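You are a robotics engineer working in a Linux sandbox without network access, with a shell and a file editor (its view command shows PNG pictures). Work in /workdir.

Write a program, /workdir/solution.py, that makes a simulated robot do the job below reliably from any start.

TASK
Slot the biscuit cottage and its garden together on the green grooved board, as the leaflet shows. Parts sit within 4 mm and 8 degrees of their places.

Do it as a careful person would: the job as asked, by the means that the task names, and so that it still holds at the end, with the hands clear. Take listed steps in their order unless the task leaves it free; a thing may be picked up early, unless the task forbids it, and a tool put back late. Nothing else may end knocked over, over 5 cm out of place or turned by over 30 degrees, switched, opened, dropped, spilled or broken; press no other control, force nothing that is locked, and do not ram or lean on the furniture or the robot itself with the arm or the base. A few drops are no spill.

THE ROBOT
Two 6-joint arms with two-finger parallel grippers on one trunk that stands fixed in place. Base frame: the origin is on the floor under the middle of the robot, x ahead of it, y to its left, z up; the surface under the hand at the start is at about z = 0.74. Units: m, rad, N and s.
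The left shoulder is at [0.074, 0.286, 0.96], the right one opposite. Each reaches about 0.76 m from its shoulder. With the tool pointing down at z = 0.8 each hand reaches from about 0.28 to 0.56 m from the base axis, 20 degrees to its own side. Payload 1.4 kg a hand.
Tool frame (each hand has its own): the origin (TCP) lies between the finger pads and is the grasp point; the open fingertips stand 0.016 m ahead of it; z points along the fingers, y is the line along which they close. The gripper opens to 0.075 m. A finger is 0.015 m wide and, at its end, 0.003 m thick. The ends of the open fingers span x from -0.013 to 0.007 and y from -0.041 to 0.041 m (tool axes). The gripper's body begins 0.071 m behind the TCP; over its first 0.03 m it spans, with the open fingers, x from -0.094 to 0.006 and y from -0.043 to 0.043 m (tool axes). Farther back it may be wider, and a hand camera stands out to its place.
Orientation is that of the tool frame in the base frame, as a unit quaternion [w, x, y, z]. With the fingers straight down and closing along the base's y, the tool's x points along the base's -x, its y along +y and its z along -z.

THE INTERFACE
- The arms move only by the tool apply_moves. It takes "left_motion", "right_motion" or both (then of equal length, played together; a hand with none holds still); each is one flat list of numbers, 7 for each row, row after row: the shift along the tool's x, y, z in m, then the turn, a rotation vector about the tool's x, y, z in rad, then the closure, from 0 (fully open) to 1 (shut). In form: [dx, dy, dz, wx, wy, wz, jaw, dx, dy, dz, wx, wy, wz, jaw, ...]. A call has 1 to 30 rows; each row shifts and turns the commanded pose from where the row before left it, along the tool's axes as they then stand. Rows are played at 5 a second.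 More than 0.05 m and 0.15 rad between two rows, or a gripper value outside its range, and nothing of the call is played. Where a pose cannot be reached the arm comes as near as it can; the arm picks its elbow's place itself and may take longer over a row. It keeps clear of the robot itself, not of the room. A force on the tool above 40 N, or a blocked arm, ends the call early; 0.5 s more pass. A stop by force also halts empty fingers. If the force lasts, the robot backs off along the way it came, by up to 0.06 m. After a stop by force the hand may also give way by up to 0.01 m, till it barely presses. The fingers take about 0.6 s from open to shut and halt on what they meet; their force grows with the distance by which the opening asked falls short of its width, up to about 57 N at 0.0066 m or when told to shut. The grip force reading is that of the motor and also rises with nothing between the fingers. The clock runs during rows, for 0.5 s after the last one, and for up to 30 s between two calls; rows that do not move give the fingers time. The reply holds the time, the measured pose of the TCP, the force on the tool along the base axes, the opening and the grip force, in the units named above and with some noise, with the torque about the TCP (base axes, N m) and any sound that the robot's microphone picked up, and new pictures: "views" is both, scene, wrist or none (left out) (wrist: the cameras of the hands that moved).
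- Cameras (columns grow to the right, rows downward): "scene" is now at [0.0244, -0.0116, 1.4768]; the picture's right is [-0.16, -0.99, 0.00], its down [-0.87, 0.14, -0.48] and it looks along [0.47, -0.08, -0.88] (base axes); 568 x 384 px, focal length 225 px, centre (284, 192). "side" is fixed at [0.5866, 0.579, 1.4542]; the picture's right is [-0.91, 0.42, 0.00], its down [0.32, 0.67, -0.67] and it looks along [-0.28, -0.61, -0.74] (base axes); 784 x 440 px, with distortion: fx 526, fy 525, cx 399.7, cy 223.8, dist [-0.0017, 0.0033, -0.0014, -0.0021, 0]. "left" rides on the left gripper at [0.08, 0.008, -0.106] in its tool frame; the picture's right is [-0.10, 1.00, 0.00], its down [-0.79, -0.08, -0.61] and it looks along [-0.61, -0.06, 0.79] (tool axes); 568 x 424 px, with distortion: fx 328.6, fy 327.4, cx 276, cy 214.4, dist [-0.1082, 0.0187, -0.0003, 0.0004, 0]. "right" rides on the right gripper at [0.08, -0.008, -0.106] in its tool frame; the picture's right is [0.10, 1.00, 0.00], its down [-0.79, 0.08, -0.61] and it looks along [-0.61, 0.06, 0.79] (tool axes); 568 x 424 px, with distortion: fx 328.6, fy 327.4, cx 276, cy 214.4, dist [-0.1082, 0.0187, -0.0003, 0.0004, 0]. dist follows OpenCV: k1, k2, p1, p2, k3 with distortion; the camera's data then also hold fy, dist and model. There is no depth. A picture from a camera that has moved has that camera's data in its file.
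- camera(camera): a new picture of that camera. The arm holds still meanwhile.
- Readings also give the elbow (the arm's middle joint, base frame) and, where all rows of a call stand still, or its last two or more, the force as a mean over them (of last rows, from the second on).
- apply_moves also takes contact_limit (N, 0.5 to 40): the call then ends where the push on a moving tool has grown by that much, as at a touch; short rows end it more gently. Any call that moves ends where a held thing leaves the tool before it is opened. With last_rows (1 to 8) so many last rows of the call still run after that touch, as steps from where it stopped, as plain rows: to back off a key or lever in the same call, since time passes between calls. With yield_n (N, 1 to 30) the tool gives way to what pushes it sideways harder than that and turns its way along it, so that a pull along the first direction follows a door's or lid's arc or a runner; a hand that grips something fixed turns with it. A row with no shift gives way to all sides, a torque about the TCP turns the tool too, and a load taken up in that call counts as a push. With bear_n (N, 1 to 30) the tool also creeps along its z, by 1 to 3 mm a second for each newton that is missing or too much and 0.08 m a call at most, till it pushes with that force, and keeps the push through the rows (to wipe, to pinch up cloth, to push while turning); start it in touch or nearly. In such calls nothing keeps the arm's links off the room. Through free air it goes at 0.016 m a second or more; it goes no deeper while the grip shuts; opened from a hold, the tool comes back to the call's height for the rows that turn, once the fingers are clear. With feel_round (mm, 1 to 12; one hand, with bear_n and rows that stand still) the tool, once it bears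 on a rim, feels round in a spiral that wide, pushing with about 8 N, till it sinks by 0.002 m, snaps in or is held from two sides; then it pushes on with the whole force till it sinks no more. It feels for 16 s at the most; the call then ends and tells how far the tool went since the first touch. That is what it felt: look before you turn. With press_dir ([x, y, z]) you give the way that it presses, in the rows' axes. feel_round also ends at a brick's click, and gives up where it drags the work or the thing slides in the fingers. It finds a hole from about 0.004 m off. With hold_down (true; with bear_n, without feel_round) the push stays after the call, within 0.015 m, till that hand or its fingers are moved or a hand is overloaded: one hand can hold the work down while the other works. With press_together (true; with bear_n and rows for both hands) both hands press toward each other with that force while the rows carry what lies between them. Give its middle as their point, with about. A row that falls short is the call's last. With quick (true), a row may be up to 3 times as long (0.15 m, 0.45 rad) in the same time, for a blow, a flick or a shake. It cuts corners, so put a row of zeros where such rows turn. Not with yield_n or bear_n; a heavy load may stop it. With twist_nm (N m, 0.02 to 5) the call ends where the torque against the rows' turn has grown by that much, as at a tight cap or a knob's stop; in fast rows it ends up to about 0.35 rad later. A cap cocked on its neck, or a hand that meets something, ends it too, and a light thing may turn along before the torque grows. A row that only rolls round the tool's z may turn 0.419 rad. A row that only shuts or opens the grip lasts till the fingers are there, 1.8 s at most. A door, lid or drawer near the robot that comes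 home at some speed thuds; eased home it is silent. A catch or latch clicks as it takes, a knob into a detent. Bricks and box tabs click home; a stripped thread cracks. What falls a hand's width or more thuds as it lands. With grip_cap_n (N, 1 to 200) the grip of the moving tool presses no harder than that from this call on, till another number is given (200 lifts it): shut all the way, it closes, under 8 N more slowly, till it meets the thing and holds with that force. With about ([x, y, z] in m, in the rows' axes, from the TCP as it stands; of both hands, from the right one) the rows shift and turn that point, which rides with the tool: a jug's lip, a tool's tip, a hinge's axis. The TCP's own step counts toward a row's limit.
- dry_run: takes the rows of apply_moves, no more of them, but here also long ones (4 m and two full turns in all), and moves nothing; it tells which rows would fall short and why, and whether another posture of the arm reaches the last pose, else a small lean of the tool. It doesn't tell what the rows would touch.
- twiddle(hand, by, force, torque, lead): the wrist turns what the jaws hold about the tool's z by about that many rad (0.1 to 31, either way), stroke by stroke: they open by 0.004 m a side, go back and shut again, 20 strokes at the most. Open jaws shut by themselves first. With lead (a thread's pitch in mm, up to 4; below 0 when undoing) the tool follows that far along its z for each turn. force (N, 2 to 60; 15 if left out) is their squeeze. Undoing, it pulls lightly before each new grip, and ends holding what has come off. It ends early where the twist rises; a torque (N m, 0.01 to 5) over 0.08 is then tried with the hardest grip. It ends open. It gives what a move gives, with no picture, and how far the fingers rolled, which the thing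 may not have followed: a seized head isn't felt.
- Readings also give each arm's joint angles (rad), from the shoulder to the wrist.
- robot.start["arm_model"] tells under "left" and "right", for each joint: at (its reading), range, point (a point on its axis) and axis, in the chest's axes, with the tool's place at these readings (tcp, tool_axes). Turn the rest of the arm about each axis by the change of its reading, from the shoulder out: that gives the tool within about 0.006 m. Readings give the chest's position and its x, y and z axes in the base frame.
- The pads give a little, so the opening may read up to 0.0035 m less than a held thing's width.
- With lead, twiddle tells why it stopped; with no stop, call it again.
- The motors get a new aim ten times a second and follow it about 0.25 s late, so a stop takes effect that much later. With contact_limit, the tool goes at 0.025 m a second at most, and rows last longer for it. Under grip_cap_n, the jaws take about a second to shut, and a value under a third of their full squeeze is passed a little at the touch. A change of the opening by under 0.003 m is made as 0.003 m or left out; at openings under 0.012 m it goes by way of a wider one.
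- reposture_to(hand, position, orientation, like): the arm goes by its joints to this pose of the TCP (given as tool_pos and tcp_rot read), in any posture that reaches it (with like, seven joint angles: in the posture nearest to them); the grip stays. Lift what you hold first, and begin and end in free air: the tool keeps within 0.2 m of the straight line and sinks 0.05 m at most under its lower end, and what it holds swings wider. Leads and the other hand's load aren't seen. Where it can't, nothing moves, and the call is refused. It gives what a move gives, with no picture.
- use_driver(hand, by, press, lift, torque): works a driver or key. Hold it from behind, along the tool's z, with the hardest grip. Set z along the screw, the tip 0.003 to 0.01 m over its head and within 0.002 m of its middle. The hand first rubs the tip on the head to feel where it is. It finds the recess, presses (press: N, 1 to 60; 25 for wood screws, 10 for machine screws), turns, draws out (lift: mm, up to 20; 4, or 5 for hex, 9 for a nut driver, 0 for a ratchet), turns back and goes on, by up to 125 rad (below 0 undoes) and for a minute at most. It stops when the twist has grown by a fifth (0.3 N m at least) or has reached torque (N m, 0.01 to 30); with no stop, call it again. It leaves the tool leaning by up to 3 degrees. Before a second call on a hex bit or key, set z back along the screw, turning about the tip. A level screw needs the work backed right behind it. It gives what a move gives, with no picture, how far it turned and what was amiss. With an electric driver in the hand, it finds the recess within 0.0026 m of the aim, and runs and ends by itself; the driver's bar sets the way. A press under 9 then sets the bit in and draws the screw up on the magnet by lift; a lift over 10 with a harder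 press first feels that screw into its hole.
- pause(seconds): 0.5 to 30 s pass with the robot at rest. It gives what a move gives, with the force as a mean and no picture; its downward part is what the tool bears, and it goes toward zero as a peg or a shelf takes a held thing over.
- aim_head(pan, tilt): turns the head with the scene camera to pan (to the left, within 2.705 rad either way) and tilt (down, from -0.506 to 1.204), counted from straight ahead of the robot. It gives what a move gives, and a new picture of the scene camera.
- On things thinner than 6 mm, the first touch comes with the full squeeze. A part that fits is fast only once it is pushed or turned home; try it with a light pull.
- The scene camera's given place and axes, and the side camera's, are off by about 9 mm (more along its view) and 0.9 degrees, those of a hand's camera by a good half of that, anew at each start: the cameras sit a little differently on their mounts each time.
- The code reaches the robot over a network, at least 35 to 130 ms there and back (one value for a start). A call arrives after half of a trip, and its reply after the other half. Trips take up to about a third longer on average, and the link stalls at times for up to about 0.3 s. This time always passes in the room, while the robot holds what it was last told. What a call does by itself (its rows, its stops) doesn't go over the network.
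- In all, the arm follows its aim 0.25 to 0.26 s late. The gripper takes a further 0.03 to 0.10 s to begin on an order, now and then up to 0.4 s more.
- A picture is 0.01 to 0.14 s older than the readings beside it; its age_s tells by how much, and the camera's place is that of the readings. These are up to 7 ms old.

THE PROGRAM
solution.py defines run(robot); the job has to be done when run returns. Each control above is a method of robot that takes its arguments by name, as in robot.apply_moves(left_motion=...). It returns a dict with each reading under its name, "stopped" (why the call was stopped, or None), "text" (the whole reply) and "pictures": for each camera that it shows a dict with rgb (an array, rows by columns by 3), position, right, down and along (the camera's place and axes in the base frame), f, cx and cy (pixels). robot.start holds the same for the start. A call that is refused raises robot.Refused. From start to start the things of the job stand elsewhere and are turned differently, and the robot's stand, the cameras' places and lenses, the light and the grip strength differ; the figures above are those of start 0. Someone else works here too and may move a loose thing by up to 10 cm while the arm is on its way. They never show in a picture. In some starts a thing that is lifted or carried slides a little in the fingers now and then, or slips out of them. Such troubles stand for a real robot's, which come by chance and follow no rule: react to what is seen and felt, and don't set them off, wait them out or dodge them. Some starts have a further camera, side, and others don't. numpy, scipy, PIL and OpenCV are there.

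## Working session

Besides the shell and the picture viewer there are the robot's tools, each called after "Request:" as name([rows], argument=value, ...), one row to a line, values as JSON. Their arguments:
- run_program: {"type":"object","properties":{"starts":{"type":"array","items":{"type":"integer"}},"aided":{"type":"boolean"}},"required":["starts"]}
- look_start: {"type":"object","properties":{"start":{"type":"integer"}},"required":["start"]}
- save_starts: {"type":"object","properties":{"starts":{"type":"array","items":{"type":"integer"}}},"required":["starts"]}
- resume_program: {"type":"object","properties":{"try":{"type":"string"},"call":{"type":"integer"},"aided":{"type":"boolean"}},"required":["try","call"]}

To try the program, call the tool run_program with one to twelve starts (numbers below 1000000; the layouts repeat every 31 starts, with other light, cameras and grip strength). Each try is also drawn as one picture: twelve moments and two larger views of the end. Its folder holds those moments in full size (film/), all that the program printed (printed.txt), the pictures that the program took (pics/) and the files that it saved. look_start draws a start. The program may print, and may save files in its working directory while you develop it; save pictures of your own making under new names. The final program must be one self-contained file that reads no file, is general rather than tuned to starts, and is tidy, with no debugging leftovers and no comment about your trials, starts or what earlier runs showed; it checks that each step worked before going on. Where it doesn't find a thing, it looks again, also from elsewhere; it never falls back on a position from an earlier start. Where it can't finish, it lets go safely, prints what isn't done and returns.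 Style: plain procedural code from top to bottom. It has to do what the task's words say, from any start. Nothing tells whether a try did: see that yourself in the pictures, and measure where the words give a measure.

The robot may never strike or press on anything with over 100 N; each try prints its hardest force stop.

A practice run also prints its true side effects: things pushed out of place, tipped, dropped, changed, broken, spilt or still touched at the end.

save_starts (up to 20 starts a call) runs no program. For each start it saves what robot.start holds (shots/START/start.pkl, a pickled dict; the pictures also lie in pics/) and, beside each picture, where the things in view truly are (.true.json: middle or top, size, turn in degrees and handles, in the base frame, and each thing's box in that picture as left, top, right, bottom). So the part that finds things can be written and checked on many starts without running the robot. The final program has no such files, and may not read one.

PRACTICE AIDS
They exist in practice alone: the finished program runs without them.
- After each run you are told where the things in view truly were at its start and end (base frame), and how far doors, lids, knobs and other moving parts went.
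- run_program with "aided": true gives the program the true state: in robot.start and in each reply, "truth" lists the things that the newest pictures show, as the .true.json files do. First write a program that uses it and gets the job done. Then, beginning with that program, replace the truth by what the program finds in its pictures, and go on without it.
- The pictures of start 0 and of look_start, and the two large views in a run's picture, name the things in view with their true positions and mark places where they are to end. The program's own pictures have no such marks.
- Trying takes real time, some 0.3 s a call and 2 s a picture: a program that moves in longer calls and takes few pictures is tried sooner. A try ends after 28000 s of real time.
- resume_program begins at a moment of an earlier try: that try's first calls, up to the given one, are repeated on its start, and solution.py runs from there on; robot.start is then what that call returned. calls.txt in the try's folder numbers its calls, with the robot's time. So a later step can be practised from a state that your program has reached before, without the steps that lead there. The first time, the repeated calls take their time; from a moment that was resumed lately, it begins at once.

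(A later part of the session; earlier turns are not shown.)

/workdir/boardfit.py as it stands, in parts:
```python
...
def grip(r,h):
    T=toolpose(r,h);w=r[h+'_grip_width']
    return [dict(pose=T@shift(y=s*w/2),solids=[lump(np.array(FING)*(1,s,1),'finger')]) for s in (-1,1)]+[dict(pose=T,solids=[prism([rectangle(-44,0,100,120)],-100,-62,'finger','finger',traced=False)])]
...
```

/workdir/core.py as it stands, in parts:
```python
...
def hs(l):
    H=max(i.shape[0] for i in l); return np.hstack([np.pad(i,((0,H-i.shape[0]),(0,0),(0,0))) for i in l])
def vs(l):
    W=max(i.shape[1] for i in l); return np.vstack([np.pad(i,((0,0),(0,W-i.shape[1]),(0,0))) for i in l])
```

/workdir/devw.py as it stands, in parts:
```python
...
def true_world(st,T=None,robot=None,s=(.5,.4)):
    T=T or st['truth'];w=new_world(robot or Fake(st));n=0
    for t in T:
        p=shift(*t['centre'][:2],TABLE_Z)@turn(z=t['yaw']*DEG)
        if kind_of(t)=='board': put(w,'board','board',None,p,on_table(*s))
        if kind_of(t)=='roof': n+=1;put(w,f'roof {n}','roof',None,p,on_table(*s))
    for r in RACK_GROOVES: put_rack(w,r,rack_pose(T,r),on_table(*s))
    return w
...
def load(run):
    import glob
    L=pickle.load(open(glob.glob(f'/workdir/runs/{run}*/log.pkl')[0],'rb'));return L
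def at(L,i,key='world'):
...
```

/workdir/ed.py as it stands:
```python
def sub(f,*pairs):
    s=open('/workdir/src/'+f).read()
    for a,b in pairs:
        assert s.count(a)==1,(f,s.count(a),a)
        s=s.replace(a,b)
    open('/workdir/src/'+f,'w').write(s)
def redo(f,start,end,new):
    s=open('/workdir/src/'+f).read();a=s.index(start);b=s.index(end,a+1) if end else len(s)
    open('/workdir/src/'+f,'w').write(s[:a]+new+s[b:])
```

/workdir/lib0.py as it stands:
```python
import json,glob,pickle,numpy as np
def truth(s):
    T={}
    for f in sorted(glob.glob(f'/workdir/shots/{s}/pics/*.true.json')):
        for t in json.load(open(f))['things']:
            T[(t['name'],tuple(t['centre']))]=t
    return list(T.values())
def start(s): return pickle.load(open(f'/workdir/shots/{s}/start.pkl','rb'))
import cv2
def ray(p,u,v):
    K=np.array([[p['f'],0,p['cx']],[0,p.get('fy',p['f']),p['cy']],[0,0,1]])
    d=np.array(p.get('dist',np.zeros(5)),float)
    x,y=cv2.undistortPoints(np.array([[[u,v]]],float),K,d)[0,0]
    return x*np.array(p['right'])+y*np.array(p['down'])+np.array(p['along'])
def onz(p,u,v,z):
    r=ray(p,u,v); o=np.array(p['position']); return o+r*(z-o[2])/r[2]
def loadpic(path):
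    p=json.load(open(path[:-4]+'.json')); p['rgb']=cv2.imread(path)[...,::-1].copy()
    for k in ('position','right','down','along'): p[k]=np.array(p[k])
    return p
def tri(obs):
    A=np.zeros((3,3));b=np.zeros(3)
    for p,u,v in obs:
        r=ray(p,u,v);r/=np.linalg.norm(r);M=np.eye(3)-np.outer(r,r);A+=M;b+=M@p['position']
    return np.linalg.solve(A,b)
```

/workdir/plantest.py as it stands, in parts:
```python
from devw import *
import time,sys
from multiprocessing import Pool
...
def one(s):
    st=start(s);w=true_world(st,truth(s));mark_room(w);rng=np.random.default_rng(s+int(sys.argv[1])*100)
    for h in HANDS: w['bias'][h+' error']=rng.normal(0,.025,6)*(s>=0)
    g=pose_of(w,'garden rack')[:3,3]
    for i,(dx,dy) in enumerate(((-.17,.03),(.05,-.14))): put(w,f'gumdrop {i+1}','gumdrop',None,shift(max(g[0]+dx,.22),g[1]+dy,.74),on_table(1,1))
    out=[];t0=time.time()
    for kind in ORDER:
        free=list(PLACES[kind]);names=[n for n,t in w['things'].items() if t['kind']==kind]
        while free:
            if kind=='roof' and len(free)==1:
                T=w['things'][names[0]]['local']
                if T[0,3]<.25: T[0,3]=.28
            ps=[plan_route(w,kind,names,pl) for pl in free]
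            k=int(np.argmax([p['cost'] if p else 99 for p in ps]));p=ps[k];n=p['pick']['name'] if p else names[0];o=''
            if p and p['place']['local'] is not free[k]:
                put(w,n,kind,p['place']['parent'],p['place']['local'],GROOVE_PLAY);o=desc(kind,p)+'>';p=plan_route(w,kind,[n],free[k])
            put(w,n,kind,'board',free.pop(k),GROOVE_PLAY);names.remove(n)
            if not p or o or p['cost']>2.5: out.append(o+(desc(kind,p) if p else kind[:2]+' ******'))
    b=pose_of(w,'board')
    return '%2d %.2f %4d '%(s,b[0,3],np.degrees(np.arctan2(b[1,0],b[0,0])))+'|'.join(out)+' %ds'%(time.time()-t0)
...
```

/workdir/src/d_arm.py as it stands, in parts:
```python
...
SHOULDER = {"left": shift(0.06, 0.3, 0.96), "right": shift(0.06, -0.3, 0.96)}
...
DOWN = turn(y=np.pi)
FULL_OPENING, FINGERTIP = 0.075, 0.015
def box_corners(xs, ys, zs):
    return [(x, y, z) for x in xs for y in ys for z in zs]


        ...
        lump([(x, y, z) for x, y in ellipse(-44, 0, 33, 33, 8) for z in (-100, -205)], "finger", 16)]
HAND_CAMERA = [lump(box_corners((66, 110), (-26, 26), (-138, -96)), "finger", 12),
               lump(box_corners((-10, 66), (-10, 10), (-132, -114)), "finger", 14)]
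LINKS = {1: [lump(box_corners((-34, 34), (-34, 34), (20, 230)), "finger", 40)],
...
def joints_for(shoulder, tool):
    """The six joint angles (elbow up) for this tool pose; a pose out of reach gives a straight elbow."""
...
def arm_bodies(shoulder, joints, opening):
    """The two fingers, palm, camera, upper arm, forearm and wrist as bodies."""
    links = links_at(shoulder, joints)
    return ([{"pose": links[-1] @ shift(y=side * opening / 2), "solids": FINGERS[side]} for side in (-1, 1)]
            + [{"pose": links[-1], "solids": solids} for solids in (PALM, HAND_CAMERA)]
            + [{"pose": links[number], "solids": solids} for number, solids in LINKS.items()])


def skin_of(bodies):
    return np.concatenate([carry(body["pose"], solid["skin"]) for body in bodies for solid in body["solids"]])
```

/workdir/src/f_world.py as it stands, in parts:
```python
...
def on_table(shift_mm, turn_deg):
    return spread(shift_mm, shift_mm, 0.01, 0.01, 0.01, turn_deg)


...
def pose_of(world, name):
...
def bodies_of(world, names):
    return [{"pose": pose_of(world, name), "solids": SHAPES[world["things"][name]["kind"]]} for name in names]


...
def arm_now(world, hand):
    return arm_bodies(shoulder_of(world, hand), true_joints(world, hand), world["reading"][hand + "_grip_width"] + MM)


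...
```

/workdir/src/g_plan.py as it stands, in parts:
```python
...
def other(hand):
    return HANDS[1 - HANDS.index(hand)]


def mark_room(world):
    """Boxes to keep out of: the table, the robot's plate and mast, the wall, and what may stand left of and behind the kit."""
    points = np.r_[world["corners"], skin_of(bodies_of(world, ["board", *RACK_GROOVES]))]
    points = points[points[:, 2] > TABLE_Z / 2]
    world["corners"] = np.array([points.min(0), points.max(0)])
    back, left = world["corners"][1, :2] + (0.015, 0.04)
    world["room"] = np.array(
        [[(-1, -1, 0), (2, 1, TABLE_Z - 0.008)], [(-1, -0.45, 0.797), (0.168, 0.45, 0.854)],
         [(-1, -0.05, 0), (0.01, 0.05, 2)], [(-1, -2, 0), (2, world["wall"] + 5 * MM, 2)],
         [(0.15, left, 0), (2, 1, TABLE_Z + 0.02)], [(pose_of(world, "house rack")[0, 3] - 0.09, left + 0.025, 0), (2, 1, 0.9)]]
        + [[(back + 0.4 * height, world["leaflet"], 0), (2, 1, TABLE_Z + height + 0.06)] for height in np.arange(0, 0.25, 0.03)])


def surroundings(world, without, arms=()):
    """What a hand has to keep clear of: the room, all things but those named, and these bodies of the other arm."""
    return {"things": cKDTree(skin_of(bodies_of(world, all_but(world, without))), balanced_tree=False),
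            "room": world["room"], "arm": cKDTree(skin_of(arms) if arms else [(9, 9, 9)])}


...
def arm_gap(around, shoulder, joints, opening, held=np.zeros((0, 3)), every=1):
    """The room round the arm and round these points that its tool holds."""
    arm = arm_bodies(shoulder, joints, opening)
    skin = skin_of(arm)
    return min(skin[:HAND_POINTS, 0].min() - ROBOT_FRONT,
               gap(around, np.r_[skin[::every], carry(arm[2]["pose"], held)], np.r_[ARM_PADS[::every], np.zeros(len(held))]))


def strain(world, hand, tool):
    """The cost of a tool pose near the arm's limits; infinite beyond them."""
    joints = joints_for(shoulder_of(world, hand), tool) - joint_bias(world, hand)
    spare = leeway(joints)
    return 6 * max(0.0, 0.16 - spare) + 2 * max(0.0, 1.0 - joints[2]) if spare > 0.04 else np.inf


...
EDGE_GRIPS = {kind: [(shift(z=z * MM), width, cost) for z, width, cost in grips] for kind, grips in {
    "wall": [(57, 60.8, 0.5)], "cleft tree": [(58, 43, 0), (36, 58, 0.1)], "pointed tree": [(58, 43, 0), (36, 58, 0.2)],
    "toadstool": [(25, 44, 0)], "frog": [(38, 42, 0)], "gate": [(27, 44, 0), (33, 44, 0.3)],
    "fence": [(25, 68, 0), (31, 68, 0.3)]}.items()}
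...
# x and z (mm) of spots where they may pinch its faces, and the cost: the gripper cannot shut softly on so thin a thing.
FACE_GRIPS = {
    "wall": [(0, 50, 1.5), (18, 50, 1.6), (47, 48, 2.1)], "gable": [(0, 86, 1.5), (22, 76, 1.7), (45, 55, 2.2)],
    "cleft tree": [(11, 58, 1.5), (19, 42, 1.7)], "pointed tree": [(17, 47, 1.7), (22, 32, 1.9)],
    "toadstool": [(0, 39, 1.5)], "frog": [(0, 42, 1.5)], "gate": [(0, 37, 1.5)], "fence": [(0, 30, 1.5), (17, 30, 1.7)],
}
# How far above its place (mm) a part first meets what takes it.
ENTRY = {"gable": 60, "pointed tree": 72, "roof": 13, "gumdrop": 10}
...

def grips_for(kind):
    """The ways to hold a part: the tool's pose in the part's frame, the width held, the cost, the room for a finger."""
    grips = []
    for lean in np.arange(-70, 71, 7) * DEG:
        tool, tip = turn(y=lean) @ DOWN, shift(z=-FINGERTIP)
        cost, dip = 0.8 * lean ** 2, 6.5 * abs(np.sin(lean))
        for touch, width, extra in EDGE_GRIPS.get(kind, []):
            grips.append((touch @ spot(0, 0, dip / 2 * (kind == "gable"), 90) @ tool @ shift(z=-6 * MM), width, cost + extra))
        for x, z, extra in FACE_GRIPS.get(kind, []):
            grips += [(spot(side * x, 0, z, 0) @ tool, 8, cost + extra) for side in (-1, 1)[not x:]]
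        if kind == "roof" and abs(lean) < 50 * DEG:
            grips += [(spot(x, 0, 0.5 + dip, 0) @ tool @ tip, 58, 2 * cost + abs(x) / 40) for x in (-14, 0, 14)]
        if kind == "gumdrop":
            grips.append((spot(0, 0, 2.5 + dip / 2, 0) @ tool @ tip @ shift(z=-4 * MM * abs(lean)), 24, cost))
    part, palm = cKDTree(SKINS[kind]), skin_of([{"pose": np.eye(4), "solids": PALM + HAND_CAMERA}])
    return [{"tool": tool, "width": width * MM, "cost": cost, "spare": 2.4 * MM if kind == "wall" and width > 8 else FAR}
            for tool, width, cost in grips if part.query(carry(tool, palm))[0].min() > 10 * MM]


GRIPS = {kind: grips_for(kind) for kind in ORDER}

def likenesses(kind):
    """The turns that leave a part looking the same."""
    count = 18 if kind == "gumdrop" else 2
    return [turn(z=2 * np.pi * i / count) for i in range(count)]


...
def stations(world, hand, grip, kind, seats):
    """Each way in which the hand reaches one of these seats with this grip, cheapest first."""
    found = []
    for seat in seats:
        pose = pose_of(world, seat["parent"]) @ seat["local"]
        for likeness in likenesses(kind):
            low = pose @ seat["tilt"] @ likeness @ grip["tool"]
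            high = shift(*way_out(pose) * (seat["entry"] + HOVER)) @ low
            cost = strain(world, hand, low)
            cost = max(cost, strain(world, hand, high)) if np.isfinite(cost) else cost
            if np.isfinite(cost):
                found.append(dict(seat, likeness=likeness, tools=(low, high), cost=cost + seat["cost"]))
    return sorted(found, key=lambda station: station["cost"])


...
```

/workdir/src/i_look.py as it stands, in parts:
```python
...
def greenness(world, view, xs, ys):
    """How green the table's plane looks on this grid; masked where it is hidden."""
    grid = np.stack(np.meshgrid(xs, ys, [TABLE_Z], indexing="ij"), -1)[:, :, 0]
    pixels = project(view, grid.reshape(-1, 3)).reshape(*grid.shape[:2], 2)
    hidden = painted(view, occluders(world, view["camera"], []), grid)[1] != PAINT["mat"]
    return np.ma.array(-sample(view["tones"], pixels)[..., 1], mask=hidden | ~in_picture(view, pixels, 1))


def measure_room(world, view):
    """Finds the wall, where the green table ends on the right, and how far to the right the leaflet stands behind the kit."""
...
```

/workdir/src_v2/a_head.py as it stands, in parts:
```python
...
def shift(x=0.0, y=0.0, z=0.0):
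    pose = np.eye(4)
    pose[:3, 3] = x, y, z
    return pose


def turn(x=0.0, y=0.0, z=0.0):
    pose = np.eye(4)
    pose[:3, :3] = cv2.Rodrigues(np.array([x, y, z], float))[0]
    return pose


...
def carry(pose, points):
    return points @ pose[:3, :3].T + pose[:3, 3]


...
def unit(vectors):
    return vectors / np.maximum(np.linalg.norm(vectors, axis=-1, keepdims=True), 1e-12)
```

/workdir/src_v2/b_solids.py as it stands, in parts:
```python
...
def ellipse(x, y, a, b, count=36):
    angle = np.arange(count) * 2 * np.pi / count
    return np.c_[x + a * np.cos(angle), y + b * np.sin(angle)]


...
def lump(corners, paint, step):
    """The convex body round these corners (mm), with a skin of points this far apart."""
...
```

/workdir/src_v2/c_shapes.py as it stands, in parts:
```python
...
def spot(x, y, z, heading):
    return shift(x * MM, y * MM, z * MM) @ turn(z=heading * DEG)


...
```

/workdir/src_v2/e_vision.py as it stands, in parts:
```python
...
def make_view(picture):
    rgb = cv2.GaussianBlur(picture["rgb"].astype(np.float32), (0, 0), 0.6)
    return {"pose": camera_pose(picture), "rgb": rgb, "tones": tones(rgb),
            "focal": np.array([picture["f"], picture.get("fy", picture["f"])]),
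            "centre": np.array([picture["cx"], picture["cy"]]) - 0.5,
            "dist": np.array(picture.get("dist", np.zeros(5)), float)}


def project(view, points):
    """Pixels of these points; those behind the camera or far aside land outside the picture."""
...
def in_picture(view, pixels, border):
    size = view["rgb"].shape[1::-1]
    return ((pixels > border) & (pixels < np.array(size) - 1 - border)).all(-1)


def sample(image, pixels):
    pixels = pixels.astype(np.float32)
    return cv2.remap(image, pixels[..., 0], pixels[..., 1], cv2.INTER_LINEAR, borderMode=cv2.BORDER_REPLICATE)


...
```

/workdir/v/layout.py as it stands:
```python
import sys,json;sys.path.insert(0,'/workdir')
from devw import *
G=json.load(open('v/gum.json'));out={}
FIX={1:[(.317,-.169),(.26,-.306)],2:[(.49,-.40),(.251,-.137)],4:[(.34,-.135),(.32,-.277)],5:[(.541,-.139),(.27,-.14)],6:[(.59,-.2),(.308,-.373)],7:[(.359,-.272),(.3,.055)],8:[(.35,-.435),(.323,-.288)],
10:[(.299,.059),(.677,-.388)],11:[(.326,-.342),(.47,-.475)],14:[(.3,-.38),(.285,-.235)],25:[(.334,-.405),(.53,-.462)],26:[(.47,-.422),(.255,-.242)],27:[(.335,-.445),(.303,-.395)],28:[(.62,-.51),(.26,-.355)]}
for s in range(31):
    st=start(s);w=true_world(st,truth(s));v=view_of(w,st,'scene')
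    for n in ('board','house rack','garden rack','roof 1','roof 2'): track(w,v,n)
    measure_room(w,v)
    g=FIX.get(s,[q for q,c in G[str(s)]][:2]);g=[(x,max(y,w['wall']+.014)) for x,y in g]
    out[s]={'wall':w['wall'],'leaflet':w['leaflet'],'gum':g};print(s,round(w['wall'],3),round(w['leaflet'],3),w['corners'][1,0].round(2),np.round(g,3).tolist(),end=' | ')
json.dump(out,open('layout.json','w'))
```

```bash
cd /workdir && export OMP_NUM_THREADS=1 && python - <<'E'
from ed import *
sub('i_look.py',('''    return np.ma.array(-sample(view["tones"], pixels)[..., 1], mask=hidden | ~in_picture(view, pixels, 1))''',
'''    hidden = cv2.dilate(hidden.astype(np.uint8), np.ones((3, 21))) | ~in_picture(view, pixels, 1)
    return np.ma.array(-sample(view["tones"], pixels)[..., 1], mask=hidden)'''))
s=open('v/layout.py').read()
s=s.replace("    measure_room(w,v)\n","    measure_room(w,v);print(round(w['wall'],3),end=' ');w['wall']=-.545 if s in(8,27,28) else -.495 if s in(6,11,12,13,14,15,20,21,23,25,30) else -.445\n    if s in(8,14,21,25,27): w['leaflet']=-.25\n").replace(";print(s,round(w['wall'],3),round(w['leaflet'],3),w['corners'][1,0].round(2),np.round(g,3).tolist(),end=' | ')",";print('(%d %.3f %.2f)'%(s,w['wall'],w['leaflet']),end=' ')")
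open('v/layout.py','w').write(s)
s=open('plantest.py').read()
s=s.replace("st=start(s);w=true_world(st,truth(s));mark_room(w);","st=start(s);w=true_world(st,truth(s));lay=json.load(open('layout.json'))[str(s)];w['wall']=lay['wall'];w['leaflet']=lay['leaflet'];mark_room(w);").replace('import time,sys','import time,sys,json')
s=s.replace("""for i,(dx,dy) in enumerate(((-.17,.03),(.05,-.14))): put(w,f'gumdrop {i+1}','gumdrop',None,shift(max(g[0]+dx,.22),g[1]+dy,.74),on_table(1,1))""","""for i,(x,y) in enumerate(lay['gum']): put(w,f'gumdrop {i+1}','gumdrop',None,shift(x,y,.74),on_table(1,1))""")
s=s.replace("p['cost']>2.5","p['cost']>1.5")
open('plantest.py','w').write(s)
E
python v/layout.py; python - <<'E'
from devw import *
L=load('019_start11');w,v=at(L,0,'after')
for h in HANDS:
    P=skin_of(arm_bodies(SHOULDER[h],PARK[h],.075));e=v['pose'][:3,3];Q=e+(P-e)*((.74-e[2])/(P[:,2:]-e[2]));Q=Q[(Q[:,0]>.2)&(Q[:,0]<.85)]
    print('\n',h,np.abs(Q[:,1]).min().round(3),P.min(0).round(2),P.max(0).round(2))
E
time python plantest.py 0
```

```text
-0.445 (0 -0.445 -0.13) -0.447 (1 -0.445 -0.26) -0.393 (2 -0.445 -0.38) -0.444 (3 -0.445 -0.33) -0.444 (4 -0.445 -0.33) -0.446 (5 -0.445 -0.14) -0.494 (6 -0.495 -0.29) -0.444 (7 -0.445 -0.22) -0.436 (8 -0.545 -0.25) -0.445 (9 -0.445 -0.23) -0.446 (10 -0.445 -0.25) -0.496 (11 -0.495 -0.25) -0.496 (12 -0.495 -0.24) -0.494 (13 -0.495 -0.41) -0.384 (14 -0.495 -0.25) -0.617 (15 -0.495 -0.61) -0.381 (16 -0.445 -0.37) -0.44 (17 -0.445 -0.31) -0.442 (18 -0.445 -0.20) -0.445 (19 -0.445 -0.13) -0.494 (20 -0.495 -0.19) -0.466 (21 -0.495 -0.25) -0.445 (22 -0.445 -0.26) -0.494 (23 -0.495 -0.30) -0.446 (24 -0.445 -0.26) -0.428 (25 -0.495 -0.25) -0.444 (26 -0.445 -0.15) -0.437 (27 -0.545 -0.25) -0.544 (28 -0.545 -0.32) -0.444 (29 -0.445 -0.13) -0.457 (30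 -0.495 -0.45) 
 left 0.6 [-0.13  0.22  0.96] [0.35 0.4  1.4 ]

 right 0.558 [-0.13 -0.38  0.96] [ 0.35 -0.24  1.4 ]
 0 0.32   93 roLe-21t24 2.8 9s
 1 0.42    5 feRf-49 2.9|feRf-42 2.1 21s
 2 0.42  -94 gu ******|feRf-42 2.3 14s
 3 0.36  -13 gu ******|feRf-07t4 4.1 53s
 4 0.52  -91 poRe-21 2.4>poRe+28 0.8|feRf-42 2.3 10s
 5 0.37  -86 toRe+21t-4 2.4|gu ******|feLe-56 2.2|feRf+00 1.7 28s
 6 0.39   95 gaLe-42 2.8>gaLe-14 0.9|feRe+07 1.6 8s
 7 0.47  -86 feRf-42 2.3 8s
 8 0.49  -90 waLe-56 1.6 6s
 9 0.45    7 clRf-42 1.9|poRe-42 2.4|feRe+07 5.1>feLf-49 3.3|feRf-42 2.1 35s
10 0.49  -84 poRe-42 2.4|guRe-35 1.5|feLf-42 2.1 8s
11 0.51  -96 waLf-28 2.4|waLe-56 1.7|gu ******|feRf-42 2.1 14s
12 0.38 -169 roLe-35t24 3.7|gu ******|feRe+00 3.7>feLf-42 2.1|feRf-21 2.1 40s
13 0.46  -98 feRf-42 2.1|feRf-42 2.1 9s
14 0.46  -98 feRf-42 2.3 9s
15 0.37  -88 toRf+14t-4 2.6|feRf+00 1.7 14s
16 0.47  -89 feRf-42 2.3 7s
17 0.48  -92 roLe-35t9 2.7|feRf-42 2.3 5s
18 0.52    4 clRe-28 3.5>clLf-35 1.8|poRe-42 2.4>poLe-35 0.4|roLe-35t24 4.3|fr ******|fe ******|feRf-42 2.3 33s
19 0.42  171 waLe-28t-4 2.2|roRe-35t17 3.1|toRe+07 2.2>toLe+35 0.5|gaRf-21 1.6|feRe+00 6.8>feLf-35t-7 5.2|feRf-42 2.1|feRe+14 1.9 44s
20 0.45  -91 gu ******|feRf-21 2.2 15s
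21 0.38  -95 gu ****** 17s
22 0.41  -88 guRe-49 2.2|feLf-42 2.1|feRf+00 1.7 14s
23 0.46  100 waLe-28 1.8|gaRf+14t4 3.1|feRf+14t7 4.1|feRf+00t4 3.1|feRf-42 2.1 54s
24 0.39   -4 roLe-35t9 1.5|guRe-42 2.0|feRf-21 2.2 14s
25 0.44  178 waLe-42 3.0>waRe-14 0.5|ro ******|toRe-07 2.6>toLe-42 0.9|gu ******|feRe+00 6.2>feLf-42t-7 4.6|feRf-28 2.1 51s
26 0.41 -163 roLe-42t17 3.3|toRe+00 2.2>toLe-42 0.7|gu ******|feRe+00 3.7>feLf-42 2.1|feRf-42 2.1 43s
27 0.41    3 roRe-35t9 1.5|feRf-42 2.1 12s
28 0.34  -94 toRe+14 1.6|gu ******|feRf+00 1.7 16s
29 0.49  -89 gu ******|feRf-42 2.3 11s
30 0.48  -91 feRf-21 2.2 9s
real	5m25.273s
user	10m44.400s
sys	0m0.218s
```

```bash
cd /workdir && export OMP_NUM_THREADS=1 && python - <<'E'
from devw import *
ims=[]
L=load('019_start2')
# hand views that show the table's right edge
cands=[]
for r in ('019_start2','019_start21','019_start11'):
    L=load(r);W={'019_start2':-.445}.get(r,-.495)
    for i,e in enumerate(L):
        if e['camera']!='right': continue
        w=e['world'];p=pose_of(w,'right camera')
        v=dict(make_view(dict(e['pic'],rgb=np.zeros((424,568,3),'u1'))),pose=p)
        pts=np.c_[np.linspace(.2,.85,14),np.full(14,W),np.full(14,.74)]
        ok=in_picture(v,project(v,pts),20)
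        if ok.sum()>5: cands.append((p[1,3]-W,r,i,ok[0],ok[-1]))
cands.sort();print([(round(c[0],3),)+c[1:] for c in cands[:12]])
for _,r,i,*_ in cands[:4]:
    w,v=at(load(r),i);ims.append(v['rgb'].astype('u1')[::-1,::-1,::-1])
cv2.imwrite('v/a.png',vs([hs(ims[:2]),hs(ims[2:])]))
E
```

```text
[(np.float64(0.022), '019_start2', 76, np.False_, np.False_), (np.float64(0.027), '019_start11', 37, np.False_, np.False_), (np.float64(0.039), '019_start2', 15, np.False_, np.True_), (np.float64(0.042), '019_start21', 32, np.False_, np.False_), (np.float64(0.115), '019_start2', 61, np.False_, np.True_), (np.float64(0.128), '019_start11', 15, np.False_, np.False_), (np.float64(0.191), '019_start2', 12, np.False_, np.True_), (np.float64(0.194), '019_start21', 64, np.False_, np.True_), (np.float64(0.195), '019_start21', 33, np.True_, np.False_), (np.float64(0.206), '019_start21', 12, np.False_, np.True_), (np.float64(0.219), '019_start11', 12, np.False_, np.True_), (np.float64(0.23), '019_start2', 17, np.False_, np.False_)]
```

View /workdir/v/a.png

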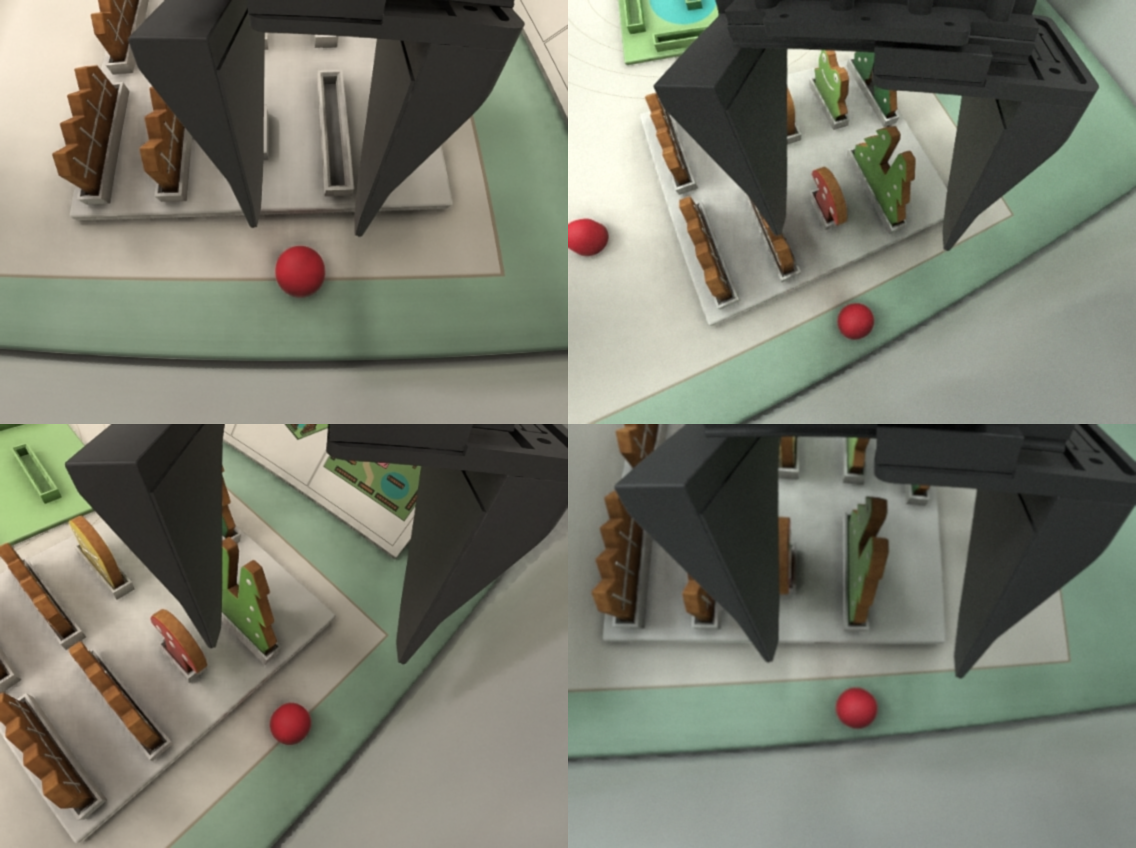

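```bash
cd /workdir && export OMP_NUM_THREADS=1 && cat > v/hand.py <<'E'
import sys;sys.path.insert(0,'/workdir')
from devw import *
def outline(im,v,body,z,off,col):
    for s in body['solids']:
        p=(project(v,carry(body['pose'],s['skin']))+.5-off)*z
        cv2.polylines(im,[cv2.convexHull(p.astype('f4')).astype(int)],True,col,1,cv2.LINE_AA)
C=[]
for r in ('019_start2','019_start0','019_start9'):
    L=load(r)
    for i,e in enumerate(L):
        if e['camera'] not in HANDS or 'after' not in e or i<15: continue
        w=e['after'];h=other(e['camera']);T=pose_of(w,h);cam=pose_of(w,e['camera']+' camera')
        v=dict(make_view(dict(e['pic'],rgb=np.zeros((424,568,3),'u1'))),pose=cam)
        pts=carry(T,np.array([(0,0,.015),(-.096,0,-.06),(.1,0,-.12)]));s=unit(carry(inv(T),cam[:3,3])-(0,0,-.05))
        C.append((in_picture(v,project(v,pts),5).sum()+abs(s[1]),r,i,abs(s[1]),abs(s[0])))
C.sort(reverse=True);ims=[]
for c in C[:3]+sorted(C,key=lambda c:-(int(c[0])+c[4]))[:1]:
    print(c);w,v=at(load(c[1]),c[2],'after');h=other(v['camera'].split()[0]);z=1.3
    im=cv2.resize(v['rgb'].clip(0,255)[...,::-1]**.7*5.2,None,fx=z,fy=z,interpolation=cv2.INTER_CUBIC).clip(0,255).astype('u1')
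    for b,col in zip(arm_now(w,h)[:4],((0,0,255),(255,0,0),(0,200,0),(0,200,255))): outline(im,v,b,z,0,col)
    ims.append(im[::-1,::-1])
cv2.imwrite('v/a.png',vs([hs(ims[:2]),hs(ims[2:])]))
E
python v/hand.py
```

```text
(np.float64(3.9934571740740794), '019_start0', 128, np.float64(0.9934571740740793), np.float64(0.10837035488993363))
(np.float64(3.9909014358101533), '019_start0', 125, np.float64(0.9909014358101534), np.float64(0.0950276564941846))
(np.float64(3.989151358003693), '019_start0', 116, np.float64(0.9891513580036928), np.float64(0.01256408532359733))
(np.float64(3.092086553227276), '019_start2', 35, np.float64(0.09208655322727594), np.float64(0.9943322274939902))
```

View /workdir/v/a.png

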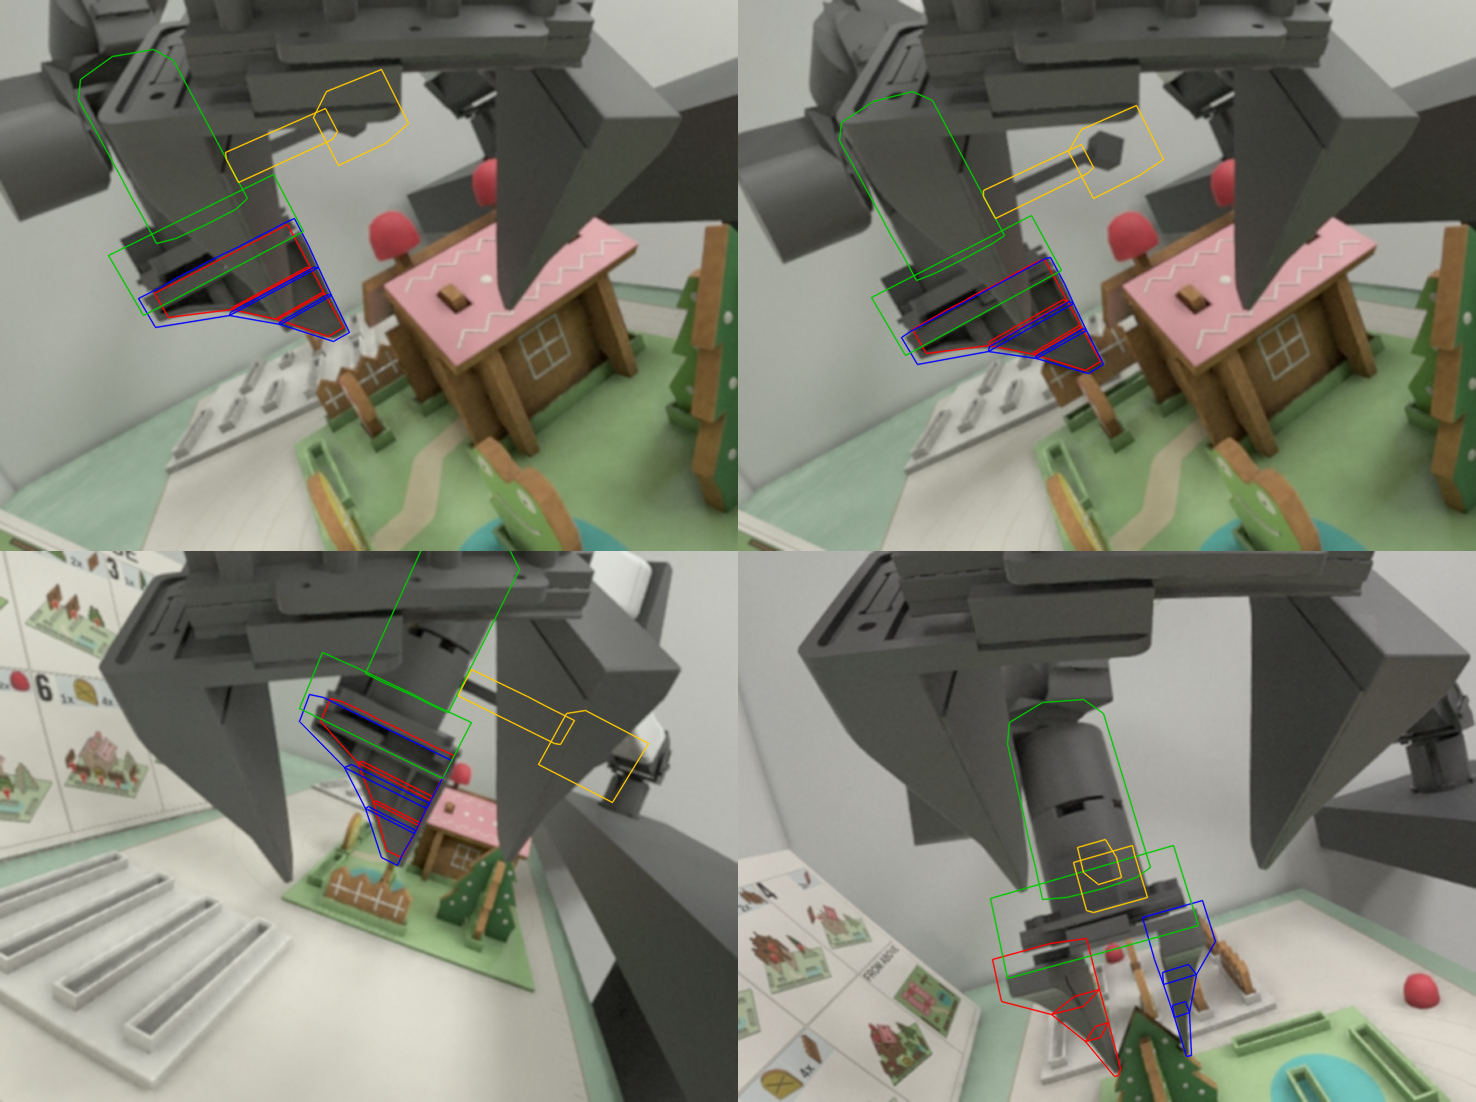

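```bash
cd /workdir && export OMP_NUM_THREADS=1 && python - <<'E'
from ed import *
sub('d_arm.py',('''HAND_CAMERA = [lump(box_corners((66, 110), (-26, 26), (-138, -96)), "finger", 12),
               lump(box_corners((-10, 66), (-10, 10), (-132, -114)), "finger", 14)]''','''HAND_CAMERA = [lump([(x, y, z) for x, z in ellipse(87, -115, 16, 16, 8) for y in (-19, 19)], "finger", 8),
               lump(box_corners((-10, 75), (-12, 12), (-122, -108)), "finger", 12)]'''))
sub('g_plan.py',('world["wall"] + 5 * MM','world["wall"]'))
E
cat > v/gs.py <<'E'
import sys,json;sys.path.insert(0,'/workdir')
from devw import *
lay=json.load(open('layout.json'))
for s,g in ((11,(.47,-.475)),(12,(.58,-.475)),(21,(.378,-.475)),(26,(.47,-.422)),(25,(.53,-.462)),(28,(.62,-.51)),(3,(.459,-.406)),(5,(.541,-.139)),(29,(.765,-.265)),(10,(.677,-.388))):
    w=true_world(start(s),truth(s));w['wall']=lay[str(s)]['wall'];w['leaflet']=lay[str(s)]['leaflet'];mark_room(w)
    for n in list(w['things']):
        if n.split(' ')[0] in('cleft','pointed','frog','toadstool','wall','gable','roof'): del w['things'][n]
    A=surroundings(w,[]);out=[]
    for phi in (0,7,14,21,28):
        best=(-1,)
        for th in range(-70,71,7):
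            dip=6.5*abs(np.sin(th*DEG))
            for sg in (1,-1)[:1+(phi>0)]:
                for hd in range(0,360,10):
                    T=shift(*g,.74)@turn(z=hd*DEG)@shift(z=(2.5+dip/2+16*np.sin(phi*DEG))*MM)@turn(x=sg*phi*DEG)@turn(y=th*DEG)@DOWN@shift(z=-FINGERTIP-4*MM*abs(th*DEG))
                    if strain(w,'right',T)>1.5: continue
                    r=arm_gap(A,SHOULDER['right'],joints_for(SHOULDER['right'],T),.034)
                    if r>best[0]: best=(r,th,sg*phi,hd,round(strain(w,'right',T),1))
        out.append('%.1f%s'%(best[0]*1e3,str(best[1:]).replace(' ','').replace('np.float64','')))
    print(s,*out,flush=True)
E
python v/gs.py
```

```text
11 0.0(-70,0,0,0.0) 0.0(-70,7,0,0.0) 1.9(21,-14,40,0.0) 3.1(-42,-21,320,0.0) 4.1(-35,-28,320,0.0)
12 6.3(-49,0,270,(0.3)) 5.8(-49,7,260,(0.5)) 8.5(-49,14,260,0.0) 9.4(-49,21,260,0.0) 9.1(-49,28,250,(0.4))
21 0.0(-70,0,10,0.0) 1.1(28,-7,30,0.0) 2.0(28,-14,30,0.0) 2.5(28,-21,20,0.0) 5.1(-42,28,240,(0.7))
26 0.0(-70,0,10,0.0) 0.0(-70,7,10,0.0) 2.2(21,-14,20,(0.4)) 5.0(-28,-21,350,0.0) 5.1(-14,-28,0,0.0)
25 1.7(-42,0,260,0.0) 0.8(-49,-7,330,0.0) 8.4(7,-14,20,(0.7)) 9.6(-28,-21,340,0.0) 9.2(-35,-28,310,0.0)
28 10.7(-49,0,290,0.0) 10.4(-42,7,270,(1.5)) 10.0(-35,-14,350,0.0) 9.6(-35,-21,330,(0.2)) 9.2(-35,-28,0,0.0)
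3 10.4(-42,0,270,0.0) 9.9(-42,-7,270,0.0) 9.4(-42,-14,270,0.0) 5.9(-42,21,260,0.0) 5.1(-42,28,260,0.0)
5 10.9(-35,0,0,0.0) 10.4(-35,7,10,0.0) 10.0(-35,14,300,0.0) 9.6(-35,21,0,0.0) 9.2(-35,28,340,0.0)
29 0.0(-70,0,40,(0.7)) 0.0(-70,7,320,(1.1)) 0.0(-70,14,320,(0.5)) 0.0(-56,21,320,(0.6)) 9.2(-42,-28,40,(1.5))
10 10.7(-49,0,300,(0.7)) 10.4(-35,-7,340,(0.6)) 10.0(-28,-14,10,(0.9)) 9.6(-35,-21,0,(0.1)) 9.2(-35,-28,350,(0.6))
```

```bash
cd /workdir && export OMP_NUM_THREADS=1 && cat > v/gs.py <<'E'
import sys,json;sys.path.insert(0,'/workdir')
from devw import *
from multiprocessing import Pool
lay=json.load(open('layout.json'))
def one(a):
    s,g=a
    w=true_world(start(s),truth(s));w['wall']=lay[str(s)]['wall'];w['leaflet']=lay[str(s)]['leaflet'];mark_room(w)
    for n in list(w['things']):
        if n.split(' ')[0] in('cleft','pointed','frog','toadstool','wall','gable','roof'): del w['things'][n]
    w['room'][0,1,2]=.736
    A=surroundings(w,[]);out=[]
    for phi,h in ((0,6),(0,11),(10,8),(10,12),(20,10),(20,13),(30,12)):
        best=(-1,)
        for th in range(-56,50,4):
            for sg in (1,-1)[:1+(phi>0)]:
                for hd in range(0,360,10):
                    # touch point: 3 mm inside the pad's lowest corner
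                    T=shift(*g,.74)@turn(z=hd*DEG)@shift(z=h*MM)@turn(x=sg*phi*DEG)@turn(y=th*DEG)@DOWN@shift(np.clip(th/8,-3,3)*MM,0,-FINGERTIP+3*MM)
                    if strain(w,'right',T)>1.: continue
                    r=arm_gap(A,SHOULDER['right'],joints_for(SHOULDER['right'],T),.032)
                    if r>best[0]: best=(r,th,sg*phi,hd)
        out.append('%.1f%s'%(best[0]*1e3,str(best[1:]).replace(' ','') if best[0]>0 else ''))
    return s,*out
for r in Pool(2).imap(one,((11,(.47,-.475)),(12,(.58,-.475)),(21,(.378,-.475)),(26,(.47,-.422)),(25,(.53,-.462)),(29,(.765,-.265)))): print(*r,flush=True)
E
python v/gs.py
```

```text
11 0.0 0.0 0.0 0.0 1.6(-44,-20,320) 1.6(-44,-20,320) 2.0(0,-30,0)
12 4.4(-52,0,270) 5.4(-52,0,270) 4.6(-52,10,260) 6.5(-52,10,260) 3.5(-52,20,250) 6.5(-52,20,260) 2.9(-52,30,250)
21 0.0 0.0 0.0 1.4(-48,10,270) 1.3(-28,-20,350) 1.3(-28,-20,350) 2.2(-44,30,250)
26 0.0 0.0 1.5(24,-10,30) 2.2(24,-10,30) 3.9(0,-20,0) 4.3(-44,-20,330) 3.9(0,-30,10)
25 0.0 2.3(-48,0,260) 2.5(-48,-10,330) 4.1(-48,-10,330) 4.7(0,-20,10) 7.7(0,-20,0) 3.9(0,-30,0)
29 -2.1 -1.6 -1.8 -1.9 0.0 0.0 2.9(-52,-30,50)
```

```bash
cd /workdir && export OMP_NUM_THREADS=1 && cat > v/gs2.py <<'E'
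import sys,json;sys.path.insert(0,'/workdir')
from devw import *
lay=json.load(open('layout.json'))
def one(s,g,cases):
    w=true_world(start(s),truth(s));w['wall']=lay[str(s)]['wall'];w['leaflet']=lay[str(s)]['leaflet'];mark_room(w)
    for n in list(w['things']):
        if n.split(' ')[0] in('cleft','pointed','frog','toadstool','wall','gable','roof'): del w['things'][n]
    A=surroundings(w,[]);print(s,'rack',pose_of(w,'garden rack')[:2,3].round(3),skin_of(bodies_of(w,['garden rack']))[:,1].min().round(3))
    for th,phi,hd,h in cases:
        T=shift(*g,.74)@turn(z=hd*DEG)@shift(z=h*MM)@turn(x=phi*DEG)@turn(y=th*DEG)@DOWN@shift(np.clip(th/8,-3,3)*MM,0,-FINGERTIP+3*MM)
        J=joints_for(SHOULDER['right'],T);B=arm_bodies(SHOULDER['right'],J,.032);o=[]
        for b in B:
            P=skin_of([b]);o.append('%.0f/%.0f/%.0f'%(A['things'].query(P)[0].min()*1e3,(P[:,1].min()-w['wall'])*1e3,(P[:,2].min()-.74)*1e3))
        print(' ',th,phi,hd,h,J.round(1),round(strain(w,'right',T),1),*o)
one(11,(.47,-.475),[(32,0,90,12),(32,0,70,12),(32,0,110,12),(-46,0,270,12),(0,-20,0,10)])
one(21,(.378,-.475),[(32,0,90,12),(-46,0,270,12),(0,-20,0,10)])
one(29,(.765,-.265),[(42,0,180,12),(42,0,0,12),(-52,0,0,12),(-52,0,180,12)])
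E
python v/gs2.py
```

```text
11 rack [ 0.493 -0.338] -0.429
  32 0 90 12 [-0.1  0.9  1.7  0.5 -0.6 -1.7] 0.0 3/11/7 1/11/7 1/52/25 65/-5/110 303/137/207 150/113/196 58/105/103
  32 0 70 12 [-0.1  1.1  1.3  0.9 -0.5 -1.3] 0.0 2/5/7 2/17/7 6/34/25 72/-10/110 271/133/200 138/103/189 62/95/95
  32 0 110 12 [-0.1  0.7  2.   0.1 -0.5 -2.1] inf 1/17/7 1/5/7 1/34/25 65/-10/110 318/132/212 154/106/198 50/94/96
  -46 0 270 12 [-0.2  0.8  1.7  0.4 -0.8  1.3] 0.0 18/-2/8 32/-2/8 19/4/61 1/97/24 312/122/210 176/79/221 81/65/127
  0 -20 0 10 [-0.2  1.   1.3  0.8 -0.3 -0.3] 0.0 60/1/13 16/34/1 22/3/64 65/40/108 290/106/203 183/44/224 98/27/138
21 rack [ 0.342 -0.338] -0.435
  32 0 90 12 [-0.1  0.7  2.2  0.2 -0.6 -1.7] 0.0 2/11/7 4/11/7 10/52/25 93/-5/110 212/135/215 151/112/204 49/103/102
  -46 0 270 12 [-0.2  0.6  2.2  0.2 -0.8  1.2] 0.0 31/-2/8 29/-2/8 41/4/61 8/97/24 214/121/219 178/79/227 81/61/125
  0 -20 0 10 [-0.3  0.7  1.9  0.5 -0.3 -0.3] 0.0 57/1/13 18/34/1 47/3/64 63/40/108 209/105/214 198/42/231 119/23/137
29 rack [ 0.524 -0.273] -0.366
  42 0 180 12 [ 0.1  1.4  0.9  0.2 -0.  -3.1] inf 9/196/-2 8/136/-2 8/135/5 98/161/96 225/113/191 91/119/144 47/138/64
  42 0 0 12 [0.  1.6 0.2 2.  0.  0. ] inf 1/121/18 1/181/18 2/120/25 71/146/117 177/113/174 111/114/148 40/127/60
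  -52 0 0 12 [ 0.1  1.6  0.2  0.4 -0.   0. ] inf 83/136/8 84/196/8 82/135/55 1/161/8 180/113/179 117/119/156 94/138/105
  -52 0 180 12 [ 0.   1.6  0.2  2.2  0.  -3.1] inf 0/181/14 1/121/14 16/120/61 3/146/14 182/113/182 120/115/159 41/127/84
```

```bash
cd /workdir && export OMP_NUM_THREADS=1 && python - <<'E'
from ed import *
sub('g_plan.py',('(2, world["wall"], 2)','(2, world["wall"] - 2 * MM, 2)'))
redo('g_plan.py','FACE_GRIPS = {','# How far above its place','''FACE_GRIPS = {
    "wall": [(0, 50, 1.0), (18, 50, 1.1), (47, 48, 1.6)], "gable": [(0, 86, 1.0), (22, 76, 1.2), (45, 55, 1.7)],
    "cleft tree": [(11, 58, 1.0), (19, 42, 1.2)], "pointed tree": [(17, 47, 1.2), (22, 32, 1.4)],
    "toadstool": [(0, 39, 1.0)], "frog": [(0, 42, 1.0)], "gate": [(0, 37, 1.0)], "fence": [(0, 30, 1.0), (17, 30, 1.2)],
}
''')
redo('g_plan.py','def grips_for','GRIPS = {kind: grips_for','''def grip_at(tool, width, cost, spare=40, askew=0.0):
    """A grip: the tool's pose in the part's frame, the width held, the room for a finger, how far off level it closes."""
    return {"tool": tool, "width": width * MM, "cost": cost, "spare": spare * MM, "askew": askew}


def grips_for(kind):
    """The ways to hold a part. A gumdrop by the wall or far away can only be pinched askew, to fetch it."""
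    grips = []
    for lean in np.arange(-70, 71, 7) * DEG:
        tool, cost, dip = turn(y=lean) @ DOWN, 0.8 * lean ** 2, abs(np.sin(lean))
        for touch, width, extra in EDGE_GRIPS.get(kind, []):
            grips.append(grip_at(touch @ spot(0, 0, 3 * dip * (kind == "gable"), 90) @ tool @ shift(z=-6 * MM),
                                 width, cost + extra, 2.4 if kind == "wall" else 40))
        for x, z, extra in FACE_GRIPS.get(kind, []):
            grips += [grip_at(spot(side * x, 0, z, 0) @ tool, 8, cost + extra) for side in (-1, 1)[not x:]]
        if kind == "roof" and abs(lean) < 50 * DEG:
            grips += [grip_at(spot(x, 0, 0.5 + 6.5 * dip, 0) @ tool @ shift(z=-FINGERTIP), 58, 2 * cost + abs(x) / 40)
                      for x in (-14, 0, 14)]
        if kind == "gumdrop" and -57 * DEG < lean < 36 * DEG:
            grips.append(grip_at(shift(z=9.5 * MM) @ tool @ shift(z=(7 - 4 * dip) * MM - FINGERTIP), 24, cost, 6))
            grips += [grip_at(shift(z=(12.5 + 3 * dip) * MM) @ turn(x=askew) @ tool @ shift(z=(4 - dip) * MM - FINGERTIP),
                              24, cost + 1, 3.5, askew) for askew in (-27 * DEG, 27 * DEG)]
    part, palm = cKDTree(SKINS[kind]), skin_of([{"pose": np.eye(4), "solids": PALM + HAND_CAMERA}])
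    return [grip for grip in grips if part.query(carry(grip["tool"], palm))[0].min() > 10 * MM]


''')
sub('g_plan.py',('''    for seat in seats:
        pose = pose_of(world, seat["parent"]) @ seat["local"]
        for likeness in likenesses(kind):''','''    for seat in seats:
        pose = pose_of(world, seat["parent"]) @ seat["local"]
        for likeness in () if grip["askew"] and seat["parent"] else likenesses(kind):'''),
('count = 18 if kind','count = 24 if kind'))
E
sed -i 's/p\[.cost.\]>1.5/p["cost"]>2.2/' plantest.py; time python plantest.py 0 2 3 5 10 11 12 20 21 25 26 28 29
```

```text
 2 0.42  -94  11s
 3 0.36  -13 feRf-14 2.3 18s
 5 0.37  -86 toRe+21t-4 2.4|guLe+00 2.5>guLe+00 0.0 27s
10 0.49  -84  8s
11 0.51  -96 waLe-21 3.5>waLf-35 1.4|guRe+00 3.4>guRe-28 0.2 22s
12 0.38 -169 roLe-42t17 3.3|feRe+00 2.9>feLe-14 1.3 34s
20 0.45  -91  9s
21 0.38  -95 gu ****** 20s
25 0.44  178 waRf-42 2.4|roRe-42t24 4.5|toRe-14 2.2|guRe+00 2.5>guRe+00 0.0|feRe+00 5.0>feLf-49t-4 3.5 48s
26 0.41 -163 roLe-49 2.2|toRe+00 2.2>toLe-42 0.7|guRe+00 2.6>guRe+07 0.0|feLf-49 2.6 28s
28 0.34  -94  11s
29 0.49  -89 guRe-49 4.6>guLe-21 0.1 13s
real	2m12.664s
user	4m12.461s
sys	0m0.128s
```

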